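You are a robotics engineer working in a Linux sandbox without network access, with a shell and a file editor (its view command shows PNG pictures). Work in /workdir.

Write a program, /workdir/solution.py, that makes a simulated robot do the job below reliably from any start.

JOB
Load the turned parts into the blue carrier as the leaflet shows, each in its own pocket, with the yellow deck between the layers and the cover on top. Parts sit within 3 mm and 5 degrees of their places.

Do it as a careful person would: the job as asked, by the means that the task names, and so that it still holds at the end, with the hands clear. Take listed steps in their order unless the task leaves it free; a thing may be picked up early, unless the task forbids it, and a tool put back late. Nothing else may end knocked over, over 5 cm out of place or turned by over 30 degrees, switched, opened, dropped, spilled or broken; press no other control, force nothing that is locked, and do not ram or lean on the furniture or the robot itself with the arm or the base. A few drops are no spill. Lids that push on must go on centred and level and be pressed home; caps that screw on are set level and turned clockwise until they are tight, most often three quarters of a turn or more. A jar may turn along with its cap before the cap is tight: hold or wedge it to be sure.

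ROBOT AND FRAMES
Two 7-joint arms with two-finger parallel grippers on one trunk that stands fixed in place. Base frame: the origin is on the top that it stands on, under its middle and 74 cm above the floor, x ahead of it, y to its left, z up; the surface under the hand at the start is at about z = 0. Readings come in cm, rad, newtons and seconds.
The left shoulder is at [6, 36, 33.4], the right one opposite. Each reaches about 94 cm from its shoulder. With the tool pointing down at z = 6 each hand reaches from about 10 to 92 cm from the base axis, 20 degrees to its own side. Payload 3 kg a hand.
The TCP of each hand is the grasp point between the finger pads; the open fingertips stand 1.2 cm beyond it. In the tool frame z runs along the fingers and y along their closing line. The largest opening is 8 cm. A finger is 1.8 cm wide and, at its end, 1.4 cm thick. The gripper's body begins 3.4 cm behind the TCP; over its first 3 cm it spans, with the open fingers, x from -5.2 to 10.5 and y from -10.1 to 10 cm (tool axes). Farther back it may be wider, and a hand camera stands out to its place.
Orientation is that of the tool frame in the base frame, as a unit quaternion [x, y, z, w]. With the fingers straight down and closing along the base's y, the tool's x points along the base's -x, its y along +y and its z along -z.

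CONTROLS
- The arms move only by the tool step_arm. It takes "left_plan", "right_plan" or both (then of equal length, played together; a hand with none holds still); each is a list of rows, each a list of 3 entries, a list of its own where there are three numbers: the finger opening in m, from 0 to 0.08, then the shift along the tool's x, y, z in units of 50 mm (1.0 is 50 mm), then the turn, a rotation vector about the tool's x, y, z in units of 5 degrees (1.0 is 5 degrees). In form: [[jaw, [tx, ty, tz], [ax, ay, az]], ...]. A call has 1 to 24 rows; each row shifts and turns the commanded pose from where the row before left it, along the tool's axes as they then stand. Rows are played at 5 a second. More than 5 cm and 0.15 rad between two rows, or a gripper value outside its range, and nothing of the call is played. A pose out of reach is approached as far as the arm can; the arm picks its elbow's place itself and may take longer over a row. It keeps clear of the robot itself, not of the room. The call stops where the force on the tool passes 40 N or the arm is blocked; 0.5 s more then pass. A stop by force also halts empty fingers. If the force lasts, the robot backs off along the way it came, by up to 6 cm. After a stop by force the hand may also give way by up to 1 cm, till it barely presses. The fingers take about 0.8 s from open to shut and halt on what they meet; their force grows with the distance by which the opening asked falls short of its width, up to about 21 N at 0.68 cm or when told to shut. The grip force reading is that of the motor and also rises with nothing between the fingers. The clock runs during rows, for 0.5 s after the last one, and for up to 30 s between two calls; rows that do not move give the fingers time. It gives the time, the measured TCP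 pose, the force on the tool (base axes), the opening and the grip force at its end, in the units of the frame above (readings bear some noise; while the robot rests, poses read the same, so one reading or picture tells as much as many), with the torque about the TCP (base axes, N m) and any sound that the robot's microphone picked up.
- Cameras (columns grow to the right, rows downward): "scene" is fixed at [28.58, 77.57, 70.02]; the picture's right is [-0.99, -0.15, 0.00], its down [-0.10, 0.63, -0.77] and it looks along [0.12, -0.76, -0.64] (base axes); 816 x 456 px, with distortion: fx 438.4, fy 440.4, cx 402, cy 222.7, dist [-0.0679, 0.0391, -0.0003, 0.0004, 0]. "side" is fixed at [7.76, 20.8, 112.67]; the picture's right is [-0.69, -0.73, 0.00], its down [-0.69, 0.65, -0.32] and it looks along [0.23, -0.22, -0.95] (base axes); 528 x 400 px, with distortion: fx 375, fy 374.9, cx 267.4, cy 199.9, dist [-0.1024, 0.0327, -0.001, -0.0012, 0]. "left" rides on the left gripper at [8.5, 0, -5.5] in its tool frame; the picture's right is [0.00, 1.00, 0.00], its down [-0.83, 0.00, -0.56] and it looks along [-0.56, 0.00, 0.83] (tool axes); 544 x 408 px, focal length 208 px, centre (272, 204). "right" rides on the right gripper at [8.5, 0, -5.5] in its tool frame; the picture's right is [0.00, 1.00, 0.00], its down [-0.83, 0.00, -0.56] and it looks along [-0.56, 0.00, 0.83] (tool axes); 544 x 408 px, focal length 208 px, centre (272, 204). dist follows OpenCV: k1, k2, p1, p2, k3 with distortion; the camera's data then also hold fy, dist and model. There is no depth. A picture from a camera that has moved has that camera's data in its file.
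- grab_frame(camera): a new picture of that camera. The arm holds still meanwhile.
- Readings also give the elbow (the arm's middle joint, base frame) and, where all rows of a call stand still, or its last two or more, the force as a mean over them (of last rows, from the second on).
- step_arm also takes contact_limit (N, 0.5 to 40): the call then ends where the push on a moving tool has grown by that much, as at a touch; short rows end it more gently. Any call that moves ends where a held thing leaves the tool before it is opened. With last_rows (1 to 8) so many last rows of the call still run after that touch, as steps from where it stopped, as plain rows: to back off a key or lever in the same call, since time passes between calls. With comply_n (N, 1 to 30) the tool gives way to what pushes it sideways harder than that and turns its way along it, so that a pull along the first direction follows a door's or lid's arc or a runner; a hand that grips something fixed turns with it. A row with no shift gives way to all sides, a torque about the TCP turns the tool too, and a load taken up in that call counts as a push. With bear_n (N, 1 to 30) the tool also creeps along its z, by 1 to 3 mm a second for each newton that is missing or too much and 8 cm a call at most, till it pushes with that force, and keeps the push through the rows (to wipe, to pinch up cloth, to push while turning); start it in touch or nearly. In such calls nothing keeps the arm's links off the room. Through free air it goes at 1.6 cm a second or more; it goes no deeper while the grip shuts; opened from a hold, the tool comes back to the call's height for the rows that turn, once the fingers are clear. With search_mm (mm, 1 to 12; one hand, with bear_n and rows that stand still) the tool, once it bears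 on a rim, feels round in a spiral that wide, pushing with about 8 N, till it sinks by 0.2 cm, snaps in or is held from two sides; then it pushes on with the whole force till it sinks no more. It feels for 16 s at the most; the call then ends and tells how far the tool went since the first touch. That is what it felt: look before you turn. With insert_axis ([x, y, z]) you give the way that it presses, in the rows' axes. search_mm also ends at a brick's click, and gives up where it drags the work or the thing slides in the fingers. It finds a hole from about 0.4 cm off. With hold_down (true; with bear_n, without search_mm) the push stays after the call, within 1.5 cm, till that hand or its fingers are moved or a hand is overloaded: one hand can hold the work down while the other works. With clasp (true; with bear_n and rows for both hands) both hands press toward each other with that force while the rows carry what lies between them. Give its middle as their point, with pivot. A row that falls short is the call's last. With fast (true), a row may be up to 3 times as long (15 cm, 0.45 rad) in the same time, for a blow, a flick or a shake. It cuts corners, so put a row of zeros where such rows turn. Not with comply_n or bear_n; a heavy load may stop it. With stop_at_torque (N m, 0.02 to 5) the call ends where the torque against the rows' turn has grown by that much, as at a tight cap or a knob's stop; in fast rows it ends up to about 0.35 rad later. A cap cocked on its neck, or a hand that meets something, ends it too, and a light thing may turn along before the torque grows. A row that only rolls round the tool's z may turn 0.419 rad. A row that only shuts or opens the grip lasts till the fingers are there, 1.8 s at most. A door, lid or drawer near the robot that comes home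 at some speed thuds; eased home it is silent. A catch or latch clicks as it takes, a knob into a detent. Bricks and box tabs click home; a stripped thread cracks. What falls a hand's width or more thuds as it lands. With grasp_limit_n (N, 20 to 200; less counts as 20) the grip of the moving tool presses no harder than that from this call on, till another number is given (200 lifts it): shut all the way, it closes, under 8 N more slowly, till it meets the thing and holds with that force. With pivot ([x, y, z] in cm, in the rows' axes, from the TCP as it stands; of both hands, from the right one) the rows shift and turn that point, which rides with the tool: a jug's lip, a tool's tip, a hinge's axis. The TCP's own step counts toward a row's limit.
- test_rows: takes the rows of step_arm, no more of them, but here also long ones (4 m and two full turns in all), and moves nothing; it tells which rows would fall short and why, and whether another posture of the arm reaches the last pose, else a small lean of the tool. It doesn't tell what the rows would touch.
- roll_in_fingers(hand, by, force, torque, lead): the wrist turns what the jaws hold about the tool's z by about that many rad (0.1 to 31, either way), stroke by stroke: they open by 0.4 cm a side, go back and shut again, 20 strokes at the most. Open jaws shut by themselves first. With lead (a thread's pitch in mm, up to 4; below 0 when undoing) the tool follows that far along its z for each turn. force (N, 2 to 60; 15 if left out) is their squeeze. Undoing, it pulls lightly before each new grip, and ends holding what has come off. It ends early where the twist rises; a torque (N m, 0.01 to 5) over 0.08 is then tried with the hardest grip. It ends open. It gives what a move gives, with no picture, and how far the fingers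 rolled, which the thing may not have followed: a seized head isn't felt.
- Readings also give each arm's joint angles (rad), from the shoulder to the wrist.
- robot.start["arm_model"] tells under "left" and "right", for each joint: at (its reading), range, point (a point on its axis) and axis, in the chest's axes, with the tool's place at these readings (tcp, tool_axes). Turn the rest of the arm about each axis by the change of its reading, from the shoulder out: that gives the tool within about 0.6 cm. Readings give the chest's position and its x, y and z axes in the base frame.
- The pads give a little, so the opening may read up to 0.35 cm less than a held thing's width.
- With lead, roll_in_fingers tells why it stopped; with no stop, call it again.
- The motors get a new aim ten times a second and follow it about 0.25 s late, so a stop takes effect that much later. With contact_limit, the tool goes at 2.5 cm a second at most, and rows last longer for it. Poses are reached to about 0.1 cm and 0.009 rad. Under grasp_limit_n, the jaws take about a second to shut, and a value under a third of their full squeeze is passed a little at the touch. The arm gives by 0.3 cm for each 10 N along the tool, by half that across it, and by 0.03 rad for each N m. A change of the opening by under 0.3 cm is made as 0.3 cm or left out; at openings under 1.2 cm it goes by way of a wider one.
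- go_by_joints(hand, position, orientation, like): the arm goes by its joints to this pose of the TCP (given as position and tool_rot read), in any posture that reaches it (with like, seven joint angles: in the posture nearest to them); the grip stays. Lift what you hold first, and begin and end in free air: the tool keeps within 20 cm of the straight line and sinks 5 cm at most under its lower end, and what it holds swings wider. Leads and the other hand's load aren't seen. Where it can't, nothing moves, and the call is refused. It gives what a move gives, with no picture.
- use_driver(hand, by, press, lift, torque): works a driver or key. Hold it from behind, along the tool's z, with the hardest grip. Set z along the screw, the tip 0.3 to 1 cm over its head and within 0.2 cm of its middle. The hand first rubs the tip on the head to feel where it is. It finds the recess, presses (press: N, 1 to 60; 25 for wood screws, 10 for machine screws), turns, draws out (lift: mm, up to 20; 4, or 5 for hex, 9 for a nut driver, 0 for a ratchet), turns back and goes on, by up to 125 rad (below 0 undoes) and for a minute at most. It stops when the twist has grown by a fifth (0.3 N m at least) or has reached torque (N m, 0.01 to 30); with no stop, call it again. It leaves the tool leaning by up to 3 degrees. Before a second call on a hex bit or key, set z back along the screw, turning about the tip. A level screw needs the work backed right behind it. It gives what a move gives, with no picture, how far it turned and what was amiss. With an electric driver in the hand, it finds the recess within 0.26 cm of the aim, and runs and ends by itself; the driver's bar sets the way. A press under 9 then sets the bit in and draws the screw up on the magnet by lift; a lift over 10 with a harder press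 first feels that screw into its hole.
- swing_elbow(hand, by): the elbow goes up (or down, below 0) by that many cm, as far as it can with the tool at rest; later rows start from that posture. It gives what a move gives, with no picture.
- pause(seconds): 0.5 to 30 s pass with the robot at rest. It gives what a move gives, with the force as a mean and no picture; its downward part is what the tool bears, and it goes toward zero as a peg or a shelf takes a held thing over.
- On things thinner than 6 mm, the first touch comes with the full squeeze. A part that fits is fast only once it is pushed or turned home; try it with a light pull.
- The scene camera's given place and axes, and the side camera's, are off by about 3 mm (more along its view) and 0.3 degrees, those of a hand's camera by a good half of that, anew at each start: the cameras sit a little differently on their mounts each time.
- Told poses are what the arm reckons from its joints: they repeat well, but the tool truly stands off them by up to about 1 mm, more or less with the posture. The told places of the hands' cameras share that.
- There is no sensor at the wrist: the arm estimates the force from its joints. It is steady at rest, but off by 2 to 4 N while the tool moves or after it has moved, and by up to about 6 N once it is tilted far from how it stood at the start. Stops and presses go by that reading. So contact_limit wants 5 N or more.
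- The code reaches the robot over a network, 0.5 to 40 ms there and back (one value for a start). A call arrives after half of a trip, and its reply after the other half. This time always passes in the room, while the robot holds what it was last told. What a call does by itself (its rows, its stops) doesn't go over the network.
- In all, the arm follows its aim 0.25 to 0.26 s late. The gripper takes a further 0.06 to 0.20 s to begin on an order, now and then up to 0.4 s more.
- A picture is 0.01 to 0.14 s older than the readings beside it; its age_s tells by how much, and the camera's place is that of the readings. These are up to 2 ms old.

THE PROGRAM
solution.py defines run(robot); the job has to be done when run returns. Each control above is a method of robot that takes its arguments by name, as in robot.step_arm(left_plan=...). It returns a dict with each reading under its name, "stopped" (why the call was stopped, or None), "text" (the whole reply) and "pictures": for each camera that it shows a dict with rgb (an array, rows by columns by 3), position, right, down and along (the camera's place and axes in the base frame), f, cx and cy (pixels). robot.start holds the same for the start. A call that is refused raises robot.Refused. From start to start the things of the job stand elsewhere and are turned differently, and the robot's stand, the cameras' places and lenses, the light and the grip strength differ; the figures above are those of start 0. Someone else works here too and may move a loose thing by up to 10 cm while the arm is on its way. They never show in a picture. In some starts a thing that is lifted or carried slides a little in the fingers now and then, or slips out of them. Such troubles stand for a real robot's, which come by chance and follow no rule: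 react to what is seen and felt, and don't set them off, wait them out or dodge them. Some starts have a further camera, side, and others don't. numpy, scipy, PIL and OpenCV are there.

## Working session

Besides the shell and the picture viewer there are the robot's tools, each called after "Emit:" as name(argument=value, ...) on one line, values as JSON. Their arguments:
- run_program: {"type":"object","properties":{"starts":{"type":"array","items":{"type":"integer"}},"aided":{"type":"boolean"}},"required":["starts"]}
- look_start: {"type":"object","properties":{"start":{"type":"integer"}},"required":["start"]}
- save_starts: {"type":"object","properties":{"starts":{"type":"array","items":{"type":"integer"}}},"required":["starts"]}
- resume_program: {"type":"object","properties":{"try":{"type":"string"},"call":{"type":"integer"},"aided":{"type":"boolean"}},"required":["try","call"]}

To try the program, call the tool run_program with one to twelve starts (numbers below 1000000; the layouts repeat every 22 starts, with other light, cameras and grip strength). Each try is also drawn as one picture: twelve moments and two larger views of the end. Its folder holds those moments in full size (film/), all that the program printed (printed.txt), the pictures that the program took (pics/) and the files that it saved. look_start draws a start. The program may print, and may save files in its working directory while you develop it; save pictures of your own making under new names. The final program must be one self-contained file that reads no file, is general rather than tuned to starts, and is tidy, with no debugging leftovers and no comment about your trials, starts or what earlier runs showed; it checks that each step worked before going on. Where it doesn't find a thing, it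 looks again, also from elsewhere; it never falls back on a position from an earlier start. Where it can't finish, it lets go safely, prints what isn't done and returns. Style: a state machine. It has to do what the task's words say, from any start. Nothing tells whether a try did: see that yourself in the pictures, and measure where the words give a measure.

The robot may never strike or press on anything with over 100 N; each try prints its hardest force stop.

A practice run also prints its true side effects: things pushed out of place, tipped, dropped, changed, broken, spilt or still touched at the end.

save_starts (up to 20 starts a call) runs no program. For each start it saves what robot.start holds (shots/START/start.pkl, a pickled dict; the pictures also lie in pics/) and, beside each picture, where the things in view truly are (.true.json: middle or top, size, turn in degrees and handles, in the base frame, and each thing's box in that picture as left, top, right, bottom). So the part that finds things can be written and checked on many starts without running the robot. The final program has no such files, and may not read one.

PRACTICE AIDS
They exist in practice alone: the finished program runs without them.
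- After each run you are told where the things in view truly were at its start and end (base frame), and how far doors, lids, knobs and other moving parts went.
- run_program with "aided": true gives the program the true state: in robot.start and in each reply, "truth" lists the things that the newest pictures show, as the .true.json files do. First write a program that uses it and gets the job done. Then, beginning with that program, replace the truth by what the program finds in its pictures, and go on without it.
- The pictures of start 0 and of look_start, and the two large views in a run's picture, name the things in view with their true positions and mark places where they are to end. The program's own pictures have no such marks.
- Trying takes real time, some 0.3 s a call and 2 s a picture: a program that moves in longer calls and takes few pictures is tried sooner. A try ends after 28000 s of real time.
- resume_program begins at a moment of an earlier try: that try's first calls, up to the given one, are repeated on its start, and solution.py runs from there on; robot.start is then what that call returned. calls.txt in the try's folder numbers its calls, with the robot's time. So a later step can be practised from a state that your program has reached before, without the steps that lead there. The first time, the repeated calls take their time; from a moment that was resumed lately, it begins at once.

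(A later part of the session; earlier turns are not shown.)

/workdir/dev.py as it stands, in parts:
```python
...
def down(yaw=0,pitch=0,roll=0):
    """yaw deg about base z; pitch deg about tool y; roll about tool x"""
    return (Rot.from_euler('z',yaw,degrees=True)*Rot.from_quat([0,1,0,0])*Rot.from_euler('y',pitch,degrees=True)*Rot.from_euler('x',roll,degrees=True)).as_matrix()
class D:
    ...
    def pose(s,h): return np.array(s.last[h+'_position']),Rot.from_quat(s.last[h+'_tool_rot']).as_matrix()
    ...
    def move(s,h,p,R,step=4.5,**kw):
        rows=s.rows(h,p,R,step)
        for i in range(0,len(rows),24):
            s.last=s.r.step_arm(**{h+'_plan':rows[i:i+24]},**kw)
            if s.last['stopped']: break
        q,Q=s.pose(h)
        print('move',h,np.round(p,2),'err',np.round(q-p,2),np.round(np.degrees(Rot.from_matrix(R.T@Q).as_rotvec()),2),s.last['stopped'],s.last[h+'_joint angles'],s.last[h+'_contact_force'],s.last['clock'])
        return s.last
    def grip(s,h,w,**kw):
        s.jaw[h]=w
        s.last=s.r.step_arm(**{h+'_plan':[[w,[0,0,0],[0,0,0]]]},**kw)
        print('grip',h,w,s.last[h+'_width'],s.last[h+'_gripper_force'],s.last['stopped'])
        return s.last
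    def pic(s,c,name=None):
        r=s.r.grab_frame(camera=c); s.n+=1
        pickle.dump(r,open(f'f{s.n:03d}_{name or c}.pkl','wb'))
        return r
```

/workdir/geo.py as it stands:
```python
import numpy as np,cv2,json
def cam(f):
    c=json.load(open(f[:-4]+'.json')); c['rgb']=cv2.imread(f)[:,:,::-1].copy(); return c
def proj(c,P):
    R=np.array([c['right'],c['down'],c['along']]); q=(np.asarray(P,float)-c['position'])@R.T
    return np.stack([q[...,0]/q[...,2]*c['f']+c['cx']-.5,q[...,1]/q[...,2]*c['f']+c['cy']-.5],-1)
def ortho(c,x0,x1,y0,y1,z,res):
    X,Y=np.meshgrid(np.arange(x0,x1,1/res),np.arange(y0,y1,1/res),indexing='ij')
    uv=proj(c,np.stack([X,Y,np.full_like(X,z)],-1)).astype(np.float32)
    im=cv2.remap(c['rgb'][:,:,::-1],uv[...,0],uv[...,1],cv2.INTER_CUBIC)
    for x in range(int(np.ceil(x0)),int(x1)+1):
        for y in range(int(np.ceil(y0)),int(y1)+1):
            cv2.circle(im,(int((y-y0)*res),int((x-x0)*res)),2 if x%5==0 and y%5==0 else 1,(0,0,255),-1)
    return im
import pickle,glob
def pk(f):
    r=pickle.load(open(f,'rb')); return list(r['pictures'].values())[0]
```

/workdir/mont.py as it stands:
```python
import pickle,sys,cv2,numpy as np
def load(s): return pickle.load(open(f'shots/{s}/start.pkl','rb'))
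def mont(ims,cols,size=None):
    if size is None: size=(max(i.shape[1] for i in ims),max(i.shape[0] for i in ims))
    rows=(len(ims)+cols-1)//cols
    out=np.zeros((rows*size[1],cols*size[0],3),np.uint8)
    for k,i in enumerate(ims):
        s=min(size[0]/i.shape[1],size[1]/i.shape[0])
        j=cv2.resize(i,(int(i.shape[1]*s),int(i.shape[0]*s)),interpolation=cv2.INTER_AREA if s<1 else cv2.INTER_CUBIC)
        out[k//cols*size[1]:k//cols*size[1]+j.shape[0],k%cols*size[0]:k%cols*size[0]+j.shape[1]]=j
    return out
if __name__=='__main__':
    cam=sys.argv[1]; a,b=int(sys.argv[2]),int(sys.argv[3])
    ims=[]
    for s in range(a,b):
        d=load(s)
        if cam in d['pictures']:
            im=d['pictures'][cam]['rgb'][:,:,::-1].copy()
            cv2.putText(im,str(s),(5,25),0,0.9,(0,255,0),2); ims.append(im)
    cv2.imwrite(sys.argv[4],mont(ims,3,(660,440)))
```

View /workdir/tmp/a.png

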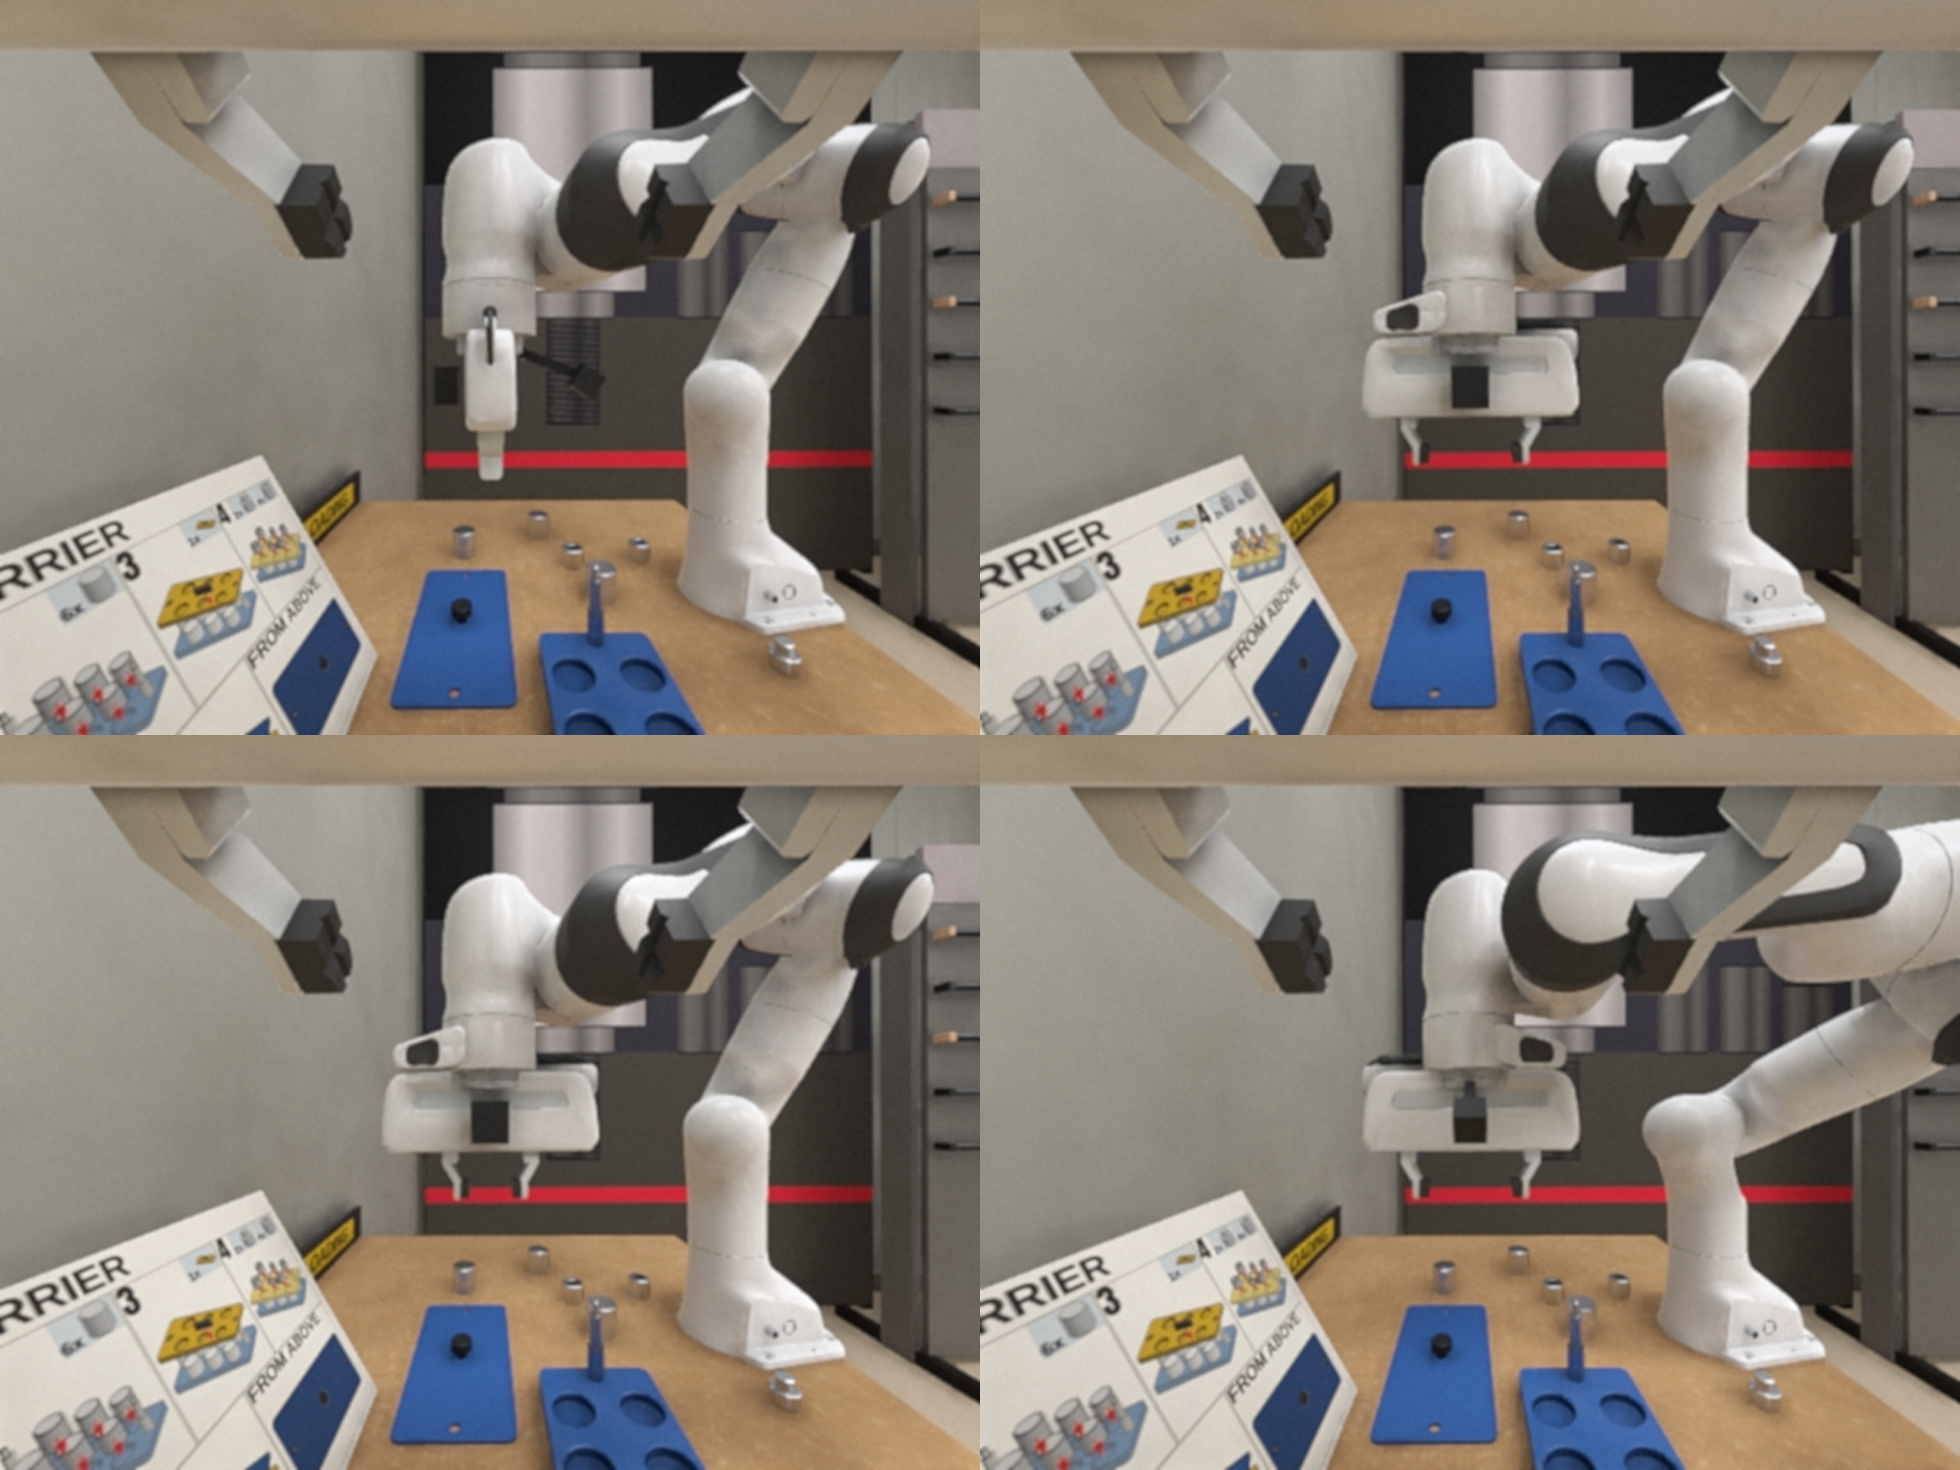

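View /workdir/tmp/b.png

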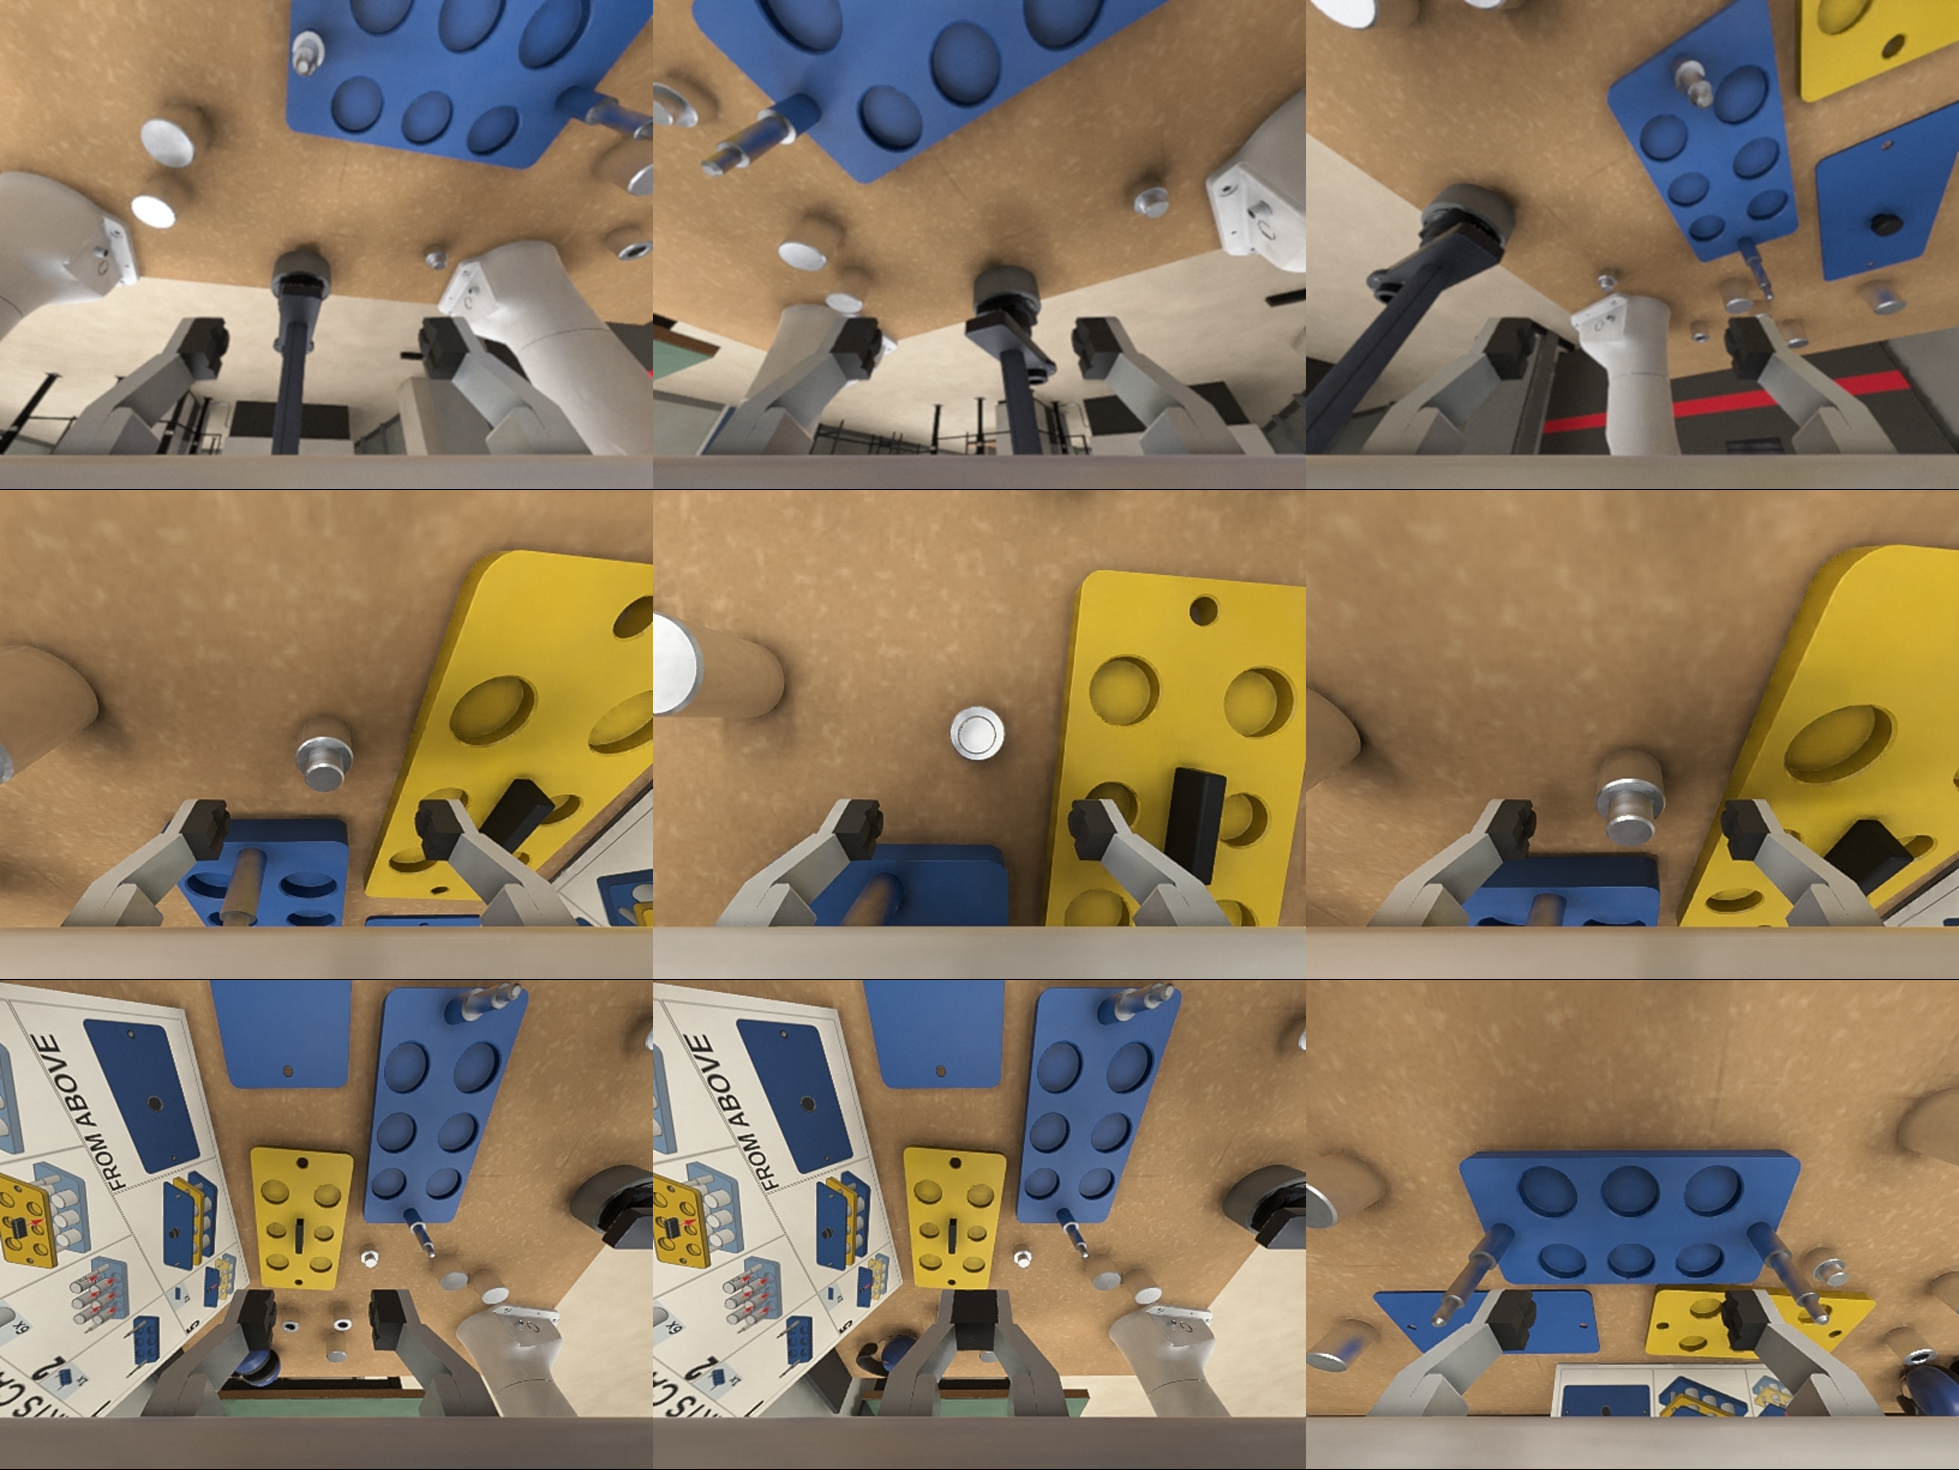

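```bash
cd /workdir; cat > calib.py <<'E'
from geo import *
from mont import mont
from scipy.optimize import least_squares
from scipy.spatial.transform import Rotation as Rot
from scipy.ndimage import gaussian_filter1d
np.set_printoptions(precision=3,suppress=True,linewidth=150)
fs=sorted(glob.glob('runs/004_start0/f*.pkl'))
V=[(f.split('_')[-1][:-4],pk(f)) for f in fs if f.split('_')[-1][:-4] in('base','deck','cover','spigot')]
P0=dict(tx=0,ty=0,tz=0,rx=0,ry=0,rz=0,k1=0,bx=31.5,by=-10,ba=-90,dx=49.1,dy=6.4,da=-95,cx=49.4,cy=-29.1,ca=-90,
 bh=1.8,dh=1.4,ch=0.5,bpu=7.2,bpv=4.0,bpr=2.55,dpu=7.2,dpv=4,dpr=2.15,dsr=1.75,dhu=11.8,dhr=.9,chu=11.8,chr=.6,sx=36.9,sy=11.4,sh=2.0,sr=1.0,cr=1.2,ins=0.0)
def rect(h,cr,ins):
    X=[];T=[]
    for s in(1,-1):
        for u in np.linspace(-12.5,12.5,40): X.append([u,s*(7.25-ins),h]);T.append([0,s,0])
        for v in np.linspace(-5.7,5.7,20): X.append([s*(14-ins),v,h]);T.append([s,0,0])
    return np.array(X),np.array(T,float)
def circ(u,v,z,r,n=24):
    a=np.arange(n)*2*np.pi/n; N=np.c_[np.cos(a),np.sin(a),0*a]; return N*r+[u,v,z],N
def model(p,kind):
    L=[]
    if kind=='base':
        L=[rect(p['bh'],p['cr'],p['ins'])]+[circ(i*p['bpu'],j*p['bpv'],p['bh'],p['bpr']) for i in(-1,0,1) for j in(-1,1)]
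    if kind=='deck':
        L=[rect(p['dh'],p['cr'],p['ins'])]+[circ(i*p['dpu'],j*p['dpv'],p['dh'],p['dpr'] if i else p['dsr']) for i in(-1,0,1) for j in(-1,1)]+[circ(i*p['dhu'],0,p['dh'],p['dhr']) for i in(-1,1)]
    if kind=='cover':
        L=[rect(p['ch'],p['cr'],p['ins'])]+[circ(i*p['chu'],0,p['ch'],p['chr']) for i in(-1,1)]
    if kind=='spigot':
        L=[circ(0,0,p['sh'],1.6),circ(0,0,3.55,p['sr'])]
    k=kind[0]; R=Rot.from_euler('z',p.get(k+'a',0),degrees=True).as_matrix()
    return np.concatenate([l[0] for l in L])@R.T+[p[k+'x'],p[k+'y'],0],np.concatenate([l[1] for l in L])@R.T
def pr(c,p,X):
    R=np.array([c['right'],c['down'],c['along']]); q=((X-c['position'])@R.T-[p['tx'],p['ty'],p['tz']])@Rot.from_rotvec([p['rx'],p['ry'],p['rz']],degrees=True).as_matrix()
    u=q[:,:2]/q[:,2:]; u=u*(1+p['k1']*(u**2).sum(1,keepdims=True))
    return u*c['f']+[c['cx']-.5,c['cy']-.5]
p=dict(P0)
for it,(rng,free) in enumerate([(6,list(P0)[:6]+list(P0)[7:19]),(4,list(P0)[:6]+list(P0)[7:19]),(3,list(P0)[:-2]),(2,list(P0)[:-2]),(1.5,list(P0))]):
    obs=[]
    for kind,c in V:
        X,N=model(p,kind); T=np.cross(N,[0,0,1]); u=pr(c,p,X); t=pr(c,p,X+.01*T)-u; n=np.c_[t[:,1],-t[:,0]]; n/=np.linalg.norm(n,axis=1)[:,None]
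        s=np.arange(-rng-2,rng+2.01,.25); g=(u[:,None]+s[None,:,None]*n[:,None]).astype(np.float32)
        pf=cv2.remap(c['rgb'].astype(np.float32),g[...,0],g[...,1],cv2.INTER_LINEAR)
        G=np.linalg.norm(gaussian_filter1d(pf,2.5,axis=1,order=1),axis=2)[:,8:-8]*4; k=G.argmax(1)
        ok=(k>0)&(k<G.shape[1]-1)&(u[:,0]>8)&(u[:,0]<536)&(u[:,1]>8)&(u[:,1]<(250 if kind!='spigot' else 300))&(G.max(1)>6)
        obs.append((ok,u+s[8:-8][k][:,None]*n,n))
    def res(x):
        q=dict(p); q.update(zip(free,x))
        return np.concatenate([((pr(c,q,model(q,kind)[0])-o[1])*o[2]).sum(1)[o[0]] for (kind,c),o in zip(V,obs)])
    r=least_squares(res,[p[k] for k in free],loss='cauchy',f_scale=.4,max_nfev=12); p.update(zip(free,r.x))
    print(it,np.median(np.abs(r.fun)),{k:round(float(v),3) for k,v in p.items()})
ims=[]
for i in(0,3,8,10,13,22):
    kind,c=V[i]; im=cv2.resize(c['rgb'][:,:,::-1],None,fx=1.8,fy=1.8,interpolation=cv2.INTER_CUBIC)
    for u in pr(c,p,model(p,kind)[0]): cv2.circle(im,tuple(((u+.5)*1.8*16-8).astype(int)),12,(0,0,255),-1,cv2.LINE_AA,4)
    ims.append(im[:600])
cv2.imwrite('tmp/a.png',mont(ims,2))
E
time python3 calib.py
```

```text
0 0.4002823591046864 {'tx': 0.154, 'ty': 0.068, 'tz': -0.241, 'rx': 0.012, 'ry': 0.008, 'rz': 0.077, 'k1': 0.0, 'bx': 31.397, 'by': -10.039, 'ba': -89.967, 'dx': 49.034, 'dy': 6.346, 'da': -94.711, 'cx': 49.252, 'cy': -29.147, 'ca': -89.493, 'bh': 2.11, 'dh': 1.217, 'ch': 0.313, 'bpu': 7.2, 'bpv': 4.0, 'bpr': 2.55, 'dpu': 7.2, 'dpv': 4.0, 'dpr': 2.15, 'dsr': 1.75, 'dhu': 11.8, 'dhr': 0.9, 'chu': 11.8, 'chr': 0.6, 'sx': 36.9, 'sy': 11.4, 'sh': 2.0, 'sr': 1.0, 'cr': 1.2, 'ins': 0.0}
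1 0.2906319316568594 {'tx': 0.153, 'ty': 0.085, 'tz': -0.243, 'rx': 0.047, 'ry': 0.016, 'rz': 0.076, 'k1': 0.0, 'bx': 31.399, 'by': -10.04, 'ba': -89.965, 'dx': 49.032, 'dy': 6.348, 'da': -94.687, 'cx': 49.255, 'cy': -29.148, 'ca': -89.499, 'bh': 2.118, 'dh': 1.221, 'ch': 0.314, 'bpu': 7.2, 'bpv': 4.0, 'bpr': 2.55, 'dpu': 7.2, 'dpv': 4.0, 'dpr': 2.15, 'dsr': 1.75, 'dhu': 11.8, 'dhr': 0.9, 'chu': 11.8, 'chr': 0.6, 'sx': 36.9, 'sy': 11.4, 'sh': 2.0, 'sr': 1.0, 'cr': 1.2, 'ins': 0.0}
2 0.2962861112810191 {'tx': 0.109, 'ty': 0.11, 'tz': -0.244, 'rx': 0.094, 'ry': 0.107, 'rz': 0.033, 'k1': 0.0, 'bx': 31.398, 'by': -10.044, 'ba': -89.889, 'dx': 49.027, 'dy': 6.348, 'da': -94.611, 'cx': 49.26, 'cy': -29.147, 'ca': -89.428, 'bh': 2.129, 'dh': 1.201, 'ch': 0.313, 'bpu': 7.149, 'bpv': 3.994, 'bpr': 2.529, 'dpu': 7.187, 'dpv': 4.007, 'dpr': 2.095, 'dsr': 1.7, 'dhu': 12.186, 'dhr': 0.768, 'chu': 12.226, 'chr': 0.457, 'sx': 36.857, 'sy': 11.394, 'sh': 2.025, 'sr': 0.918, 'cr': 1.2, 'ins': 0.0}
3 0.2669605716115596 {'tx': 0.118, 'ty': 0.118, 'tz': -0.254, 'rx': 0.104, 'ry': 0.088, 'rz': 0.046, 'k1': 0.0, 'bx': 31.4, 'by': -10.045, 'ba': -89.915, 'dx': 49.024, 'dy': 6.349, 'da': -94.633, 'cx': 49.257, 'cy': -29.145, 'ca': -89.462, 'bh': 2.144, 'dh': 1.211, 'ch': 0.323, 'bpu': 7.146, 'bpv': 3.994, 'bpr': 2.53, 'dpu': 7.19, 'dpv': 4.008, 'dpr': 2.095, 'dsr': 1.699, 'dhu': 12.18, 'dhr': 0.826, 'chu': 12.22, 'chr': 0.571, 'sx': 36.857, 'sy': 11.384, 'sh': 2.024, 'sr': 0.907, 'cr': 1.2, 'ins': 0.0}
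4 0.2571361493431587 {'tx': 0.115, 'ty': 0.117, 'tz': -0.241, 'rx': 0.1, 'ry': 0.09, 'rz': 0.049, 'k1': -0.0, 'bx': 31.402, 'by': -10.047, 'ba': -89.91, 'dx': 49.024, 'dy': 6.348, 'da': -94.636, 'cx': 49.256, 'cy': -29.145, 'ca': -89.458, 'bh': 2.149, 'dh': 1.211, 'ch': 0.331, 'bpu': 7.138, 'bpv': 3.988, 'bpr': 2.529, 'dpu': 7.186, 'dpv': 4.007, 'dpr': 2.094, 'dsr': 1.699, 'dhu': 12.179, 'dhr': 0.827, 'chu': 12.2, 'chr': 0.573, 'sx': 36.858, 'sy': 11.385, 'sh': 2.024, 'sr': 0.908, 'cr': 10480.116, 'ins': 0.005}
real	0m7.286s
user	0m11.089s
sys	0m0.197s
```

View /workdir/tmp/a.png

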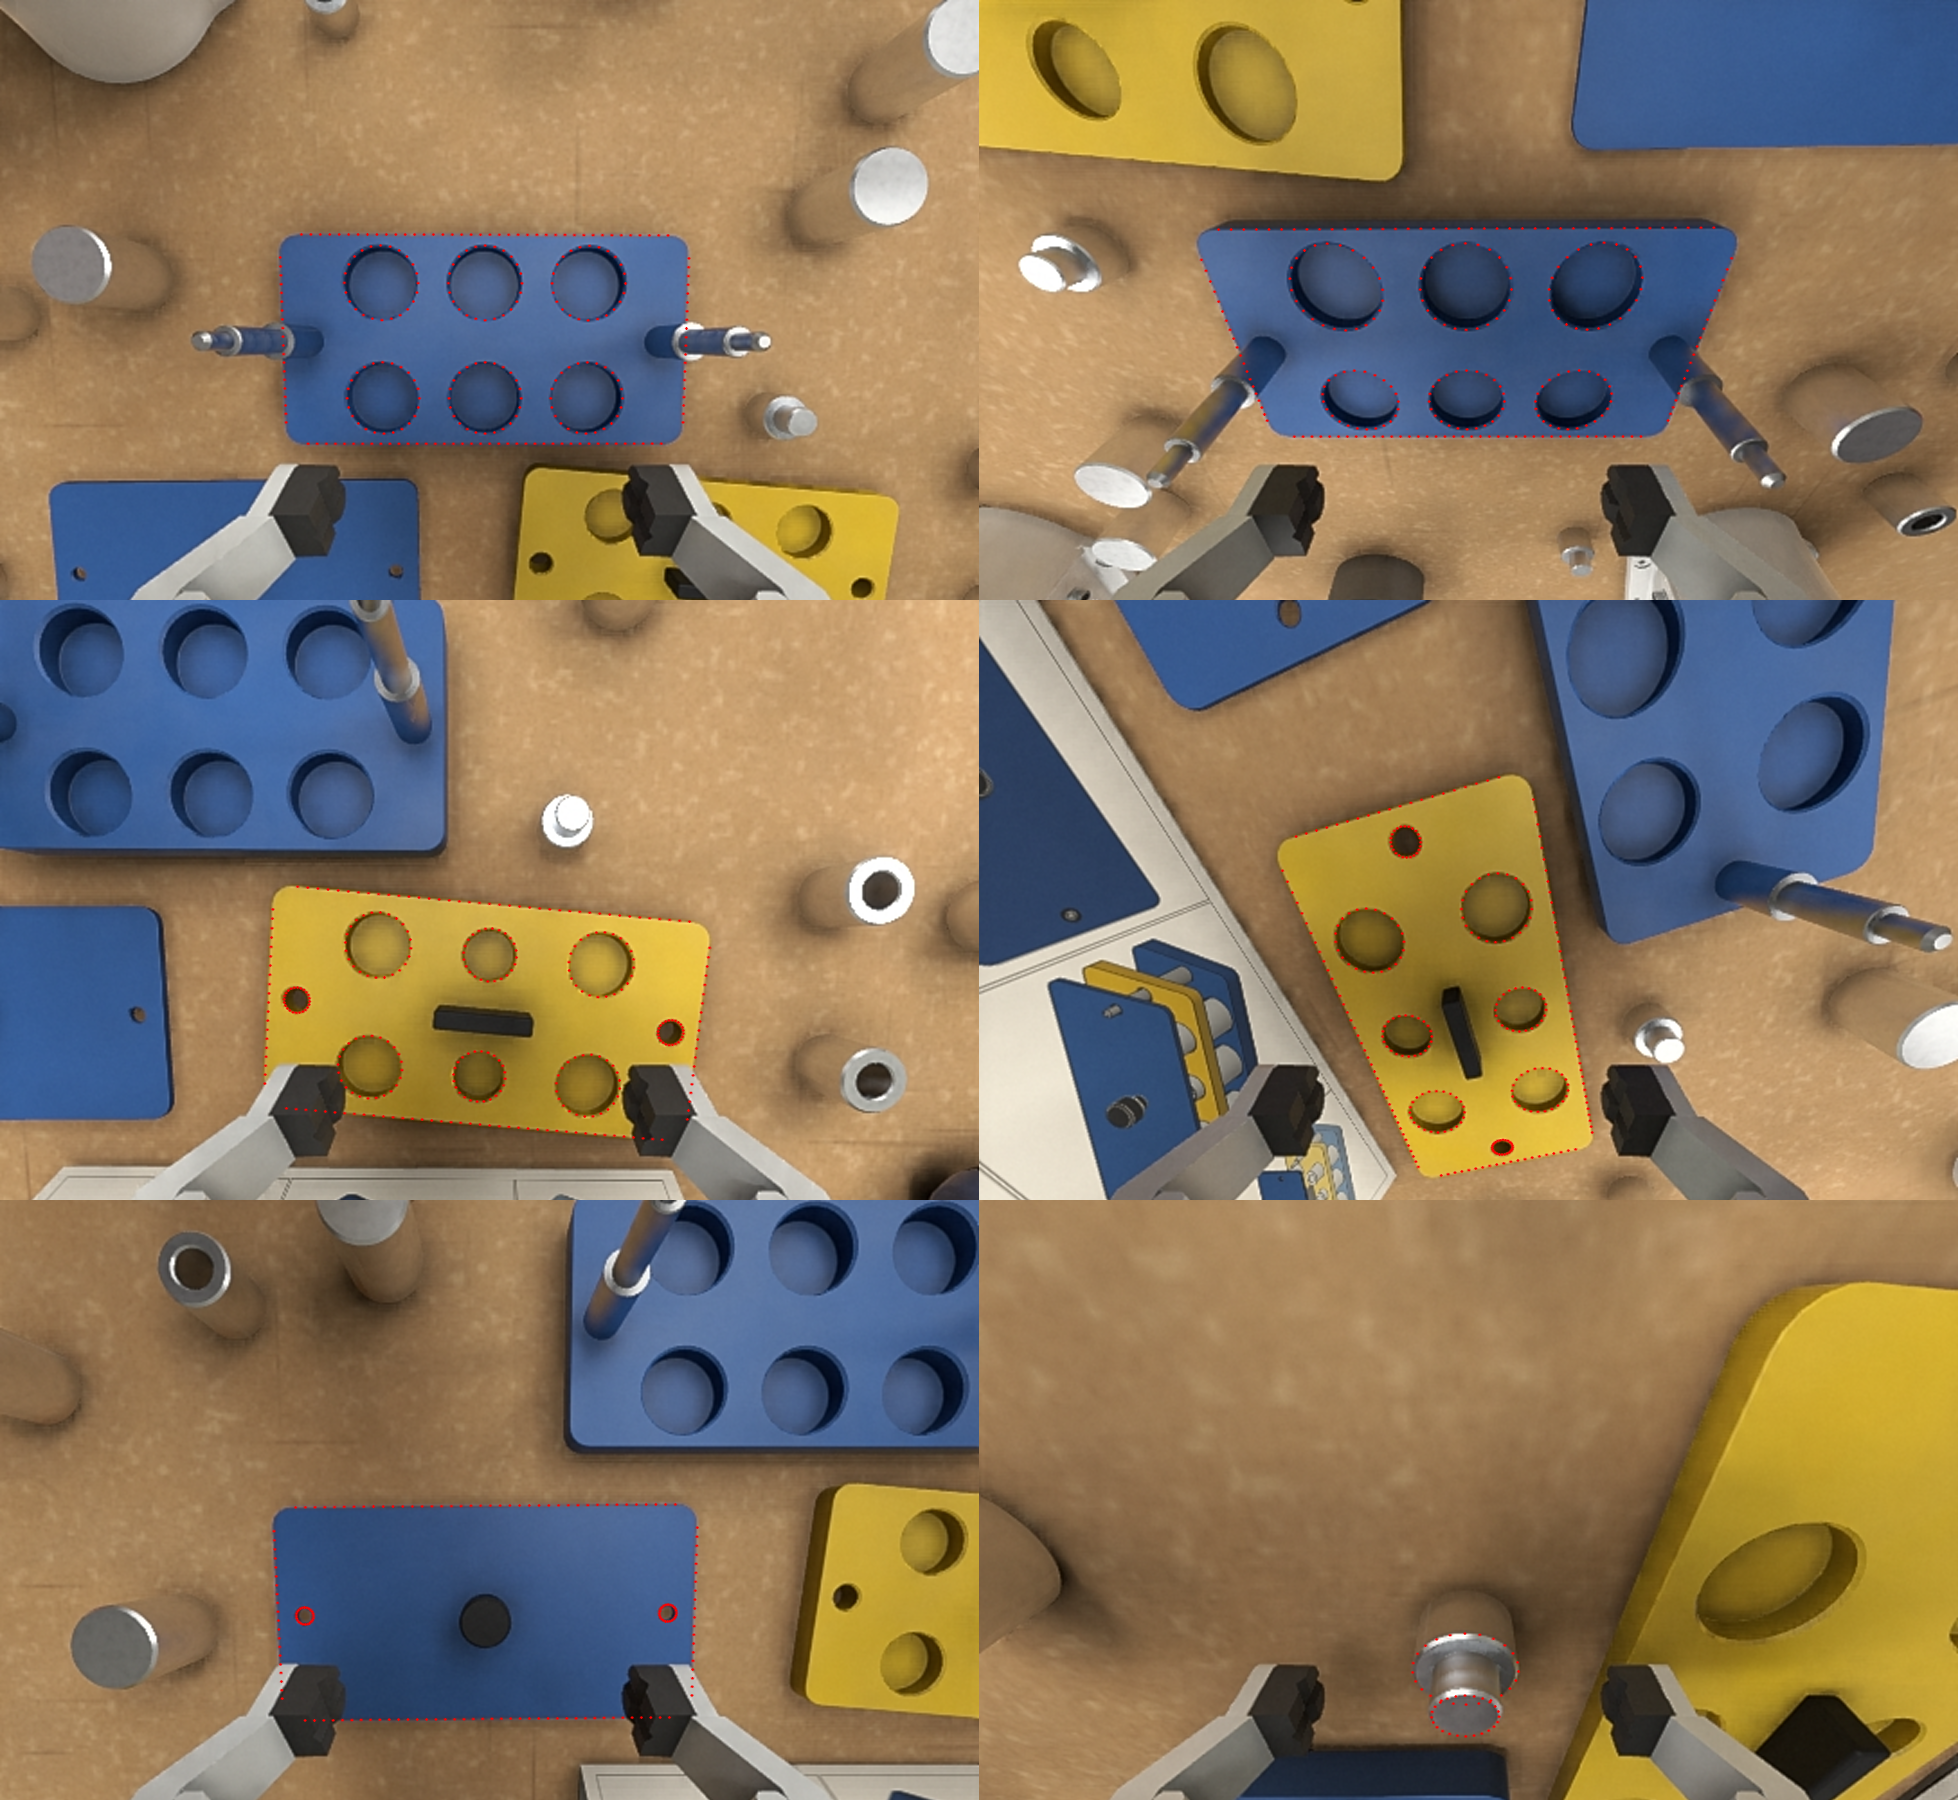

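```bash
cd /workdir; cat dev.py kin.py > solution.py; cat >> solution.py <<'E'
def run(robot):
    d=D(robot)
    def tr(n,near):
        t=min((t for t in d.last['truth'] if n in t['name']),key=lambda t:np.linalg.norm(np.array(t['centre'][:2])-near)); print('   truth',t['centre'],t['tilt'],t['yaw'])
    d.move('left',[40,45,35],down())
    d.move('right',[50.2,-49.75,12],down())
    for i in range(3): d.move('right',[50.2,-49.75,12],down())
    for i in range(2):
        d.last=robot.step_arm(right_plan=[[0.08,[0,0,0],[0,0,0]]]*2); print(d.last['right_position'],d.last['right_tool_rot'],d.last['right_contact_force'])
    for i in range(5):
        d.last=robot.step_arm(right_plan=[[0.08,[0.006,0,0],[0,0,0]]]); print(d.last['right_position'],d.last['right_tool_rot'],d.last['right_contact_force'])
    d.pic('right','pre')
    d.move('right',[50.2,-49.75,3.8],down(),step=2)
    d.pic('right','at')
    d.grip('right',0); d.pic('right','held')
    d.move('right',[50.2,-49.75,19],down()); d.pic('right','held')
    print(robot.pause(seconds=0.5)['text'])
    P=np.array([35.40,-10.04,0])
    d.move('right',P+[0,0,19],down())
    d.move('right',P+[0,0,6.6],down(),step=2); d.pic('right','held')
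    for o in [(0,0),(.1,0),(-.1,0),(0,.1),(0,-.1),(.17,0),(-.17,0),(0,.17),(0,-.17),(.25,0),(0,.25),(0,0)]:
        print('offset',o)
        for i in range(2): d.move('right',P+[*o,6.6],down())
        tr('spacer',P[:2])
        d.move('right',P+[*o,4.0],down(),step=.25,contact_limit=8); tr('spacer',P[:2]); tr('base',P[:2])
        p,R=d.pose('right'); d.move('right',[p[0],p[1],6.6],R,step=1)
    d.move('right',P+[0,0,4.0],down(),step=.25,contact_limit=8); print(d.last['text'])
    d.grip('right',0.06); d.move('right',P+[0,0,19],down()); d.pic('right','placed')
    # deck
    Dk=np.array([49.024,6.348,0]); a=-4.636
    d.move('right',Dk+[0,0,19],down(90+a)); d.grip('right',0.04)
    d.move('right',Dk+[0,0,2.9],down(90+a),step=2); d.move('right',Dk+[0,0,2.9],down(90+a)); d.pic('right','at')
    d.grip('right',0); d.pic('right','held')
    d.move('right',Dk+[0,0,17],down(90+a),step=2); d.pic('right','held'); tr('deck',Dk[:2])
    C=np.array([31.402,-10.047,0])
    d.move('right',C+[0,0,17],down(90.09),step=2)
    for i in range(2): d.move('right',C+[0,0,15.6],down(90.09),step=2)
    d.pic('right','held'); tr('deck',Dk[:2])
    d.move('right',C+[0,0,8],down(90.09),step=.4,contact_limit=10); tr('deck',Dk[:2])
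    d.pic('right','held')
    d.grip('right',0.03); tr('deck',Dk[:2])
    d.move('right',C+[0,0,19],down(90.09),step=2); d.pic('right','placed')
    # spigot
    S=np.array([36.858,11.385,0])
    d.move('right',S+[0,0,19],down(0)); d.grip('right',0.05)
    d.move('right',S+[0,0,3.5],down(0),step=2); d.move('right',S+[0,0,3.5],down(0)); d.grip('right',0); d.pic('right','held')
    d.move('right',S+[0,0,19],down(0))
    d.move('right',P+[0,0,19],down(0))
    for i in range(2): d.move('right',P+[0,0,12],down(0),step=2)
    d.pic('right','held'); tr('spigot',P[:2])
    d.move('right',P+[0,0,9],down(0),step=.25,contact_limit=8); tr('spigot',P[:2]);tr('deck',Dk[:2])
    d.grip('right',0.04); tr('spigot',P[:2]);tr('deck',Dk[:2])
    d.move('right',P+[0,0,19],down(0)); d.pic('right','placed')
    # cover
    Dk=np.array([49.256,-29.145,0]); a=0.54
    d.move('right',Dk+[0,0,19],down(a)); d.grip('right',0.06)
    d.move('right',Dk+[0,0,2.3],down(a),step=2); d.move('right',Dk+[0,0,2.3],down(a))
    d.grip('right',0); d.pic('right','held')
    d.move('right',Dk+[0,0,17],down(a),step=2); tr('cover',Dk[:2])
    d.move('right',C+[0,0,17],down(0.09),step=2)
    for i in range(2): d.move('right',C+[0,0,15],down(0.09),step=2)
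    d.pic('right','held'); tr('cover',Dk[:2])
    d.move('right',C+[0,0,11],down(0.09),step=.3,contact_limit=10); tr('cover',Dk[:2])
    d.grip('right',0.06); tr('cover',Dk[:2])
    d.move('right',C+[0,0,25],down(0.09),step=2); d.pic('right','placed')
    print('.'*3000)
E
```

```text
(no output)
```

Emit:
run_program(starts=[0], aided=true)

```text
start 0: the program ran to its end; ended at 137 s after 123 calls; force stops 0; side effects: none; picture: runs/005_start0/film.png
truly, at the start (base frame, cm): yellow middle deck middle [49.1, 6.4, 1.8], turned -95.0 degrees; blue carrier cover middle [49.4, -29.1, 1.5], turned -90.0 degrees; large turned spacer middle [42.3, 39.8, 2.5], turned -90.0 degrees; bored bush middle [41.1, 29.3, 1.8], turned -33.0 degrees; large turned spacer middle [13.3, 18.6, 2.5], turned -15.0 degrees; stepped spigot middle [36.9, 11.4, 1.8], turned 93.0 degrees; large turned spacer middle [22.1, 14.7, 2.5], turned -145.0 degrees; bored bush middle [16.0, -47.2, 1.8], turned 37.0 degrees; large turned spacer middle [50.3, -49.7, 2.5], turned -170.0 degrees; bored bush middle [52.4, 29.9, 1.8], turned -154.0 degrees; large turned spacer middle [26.8, -35.4, 2.5], turned 152.0 degrees; stepped spigot middle [8.4, -20.5, 1.8], turned 153.0 degrees; large turned spacer middle [34.4, -57.8, 2.5], turned -87.0 degrees; bored bush middle [29.5, -45.1, 1.8], turned -15.0 degrees; ear defenders middle [66.0, 44.0, 4.1], turned -70.0 degrees; leaflet middle [69.5, -1.5, 13.3], turned -90.0 degrees
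truly, at the end (base frame, cm): yellow middle deck middle [31.4, -10.0, 8.1], turned -90.0 degrees; blue carrier cover middle [31.5, -10.0, 12.0], turned -90.0 degrees; large turned spacer middle [42.3, 39.8, 2.5], turned -90.0 degrees; bored bush middle [41.1, 29.3, 1.8], turned -33.0 degrees; large turned spacer middle [13.3, 18.6, 2.5], turned -15.0 degrees; stepped spigot middle [35.4, -10.0, 8.5], turned 93.0 degrees; large turned spacer middle [22.1, 14.7, 2.5], turned -145.0 degrees; bored bush middle [16.0, -47.2, 1.8], turned 37.0 degrees; large turned spacer middle [35.5, -10.0, 3.6], turned -169.0 degrees; bored bush middle [52.4, 29.9, 1.8], turned -154.0 degrees; large turned spacer middle [26.8, -35.4, 2.5], turned 152.0 degrees; stepped spigot middle [8.4, -20.5, 1.8], turned 153.0 degrees; large turned spacer middle [34.4, -57.8, 2.5], turned -87.0 degrees; bored bush middle [29.5, -45.1, 1.8], turned -15.0 degrees; blue carrier base middle [31.5, -10.0, 6.1], turned -90.0 degrees; ear defenders middle [66.0, 44.0, 4.1], turned -70.0 degrees
..........................................................................................................................................................................................................................................................................................................................................................................................................................................................................................................................................................................................................................................................................................................................................................................................................................................................................................................................................................................................................................................................................................................................................................................................................................................................................................................................................................................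.........................................................................................................................................................................................................................................................................................................................................................................................................................................................................................................................................................................................................................................................................................................................................................................................................................................................................................................................................................................................................................................................................................................................................................................................................................
```

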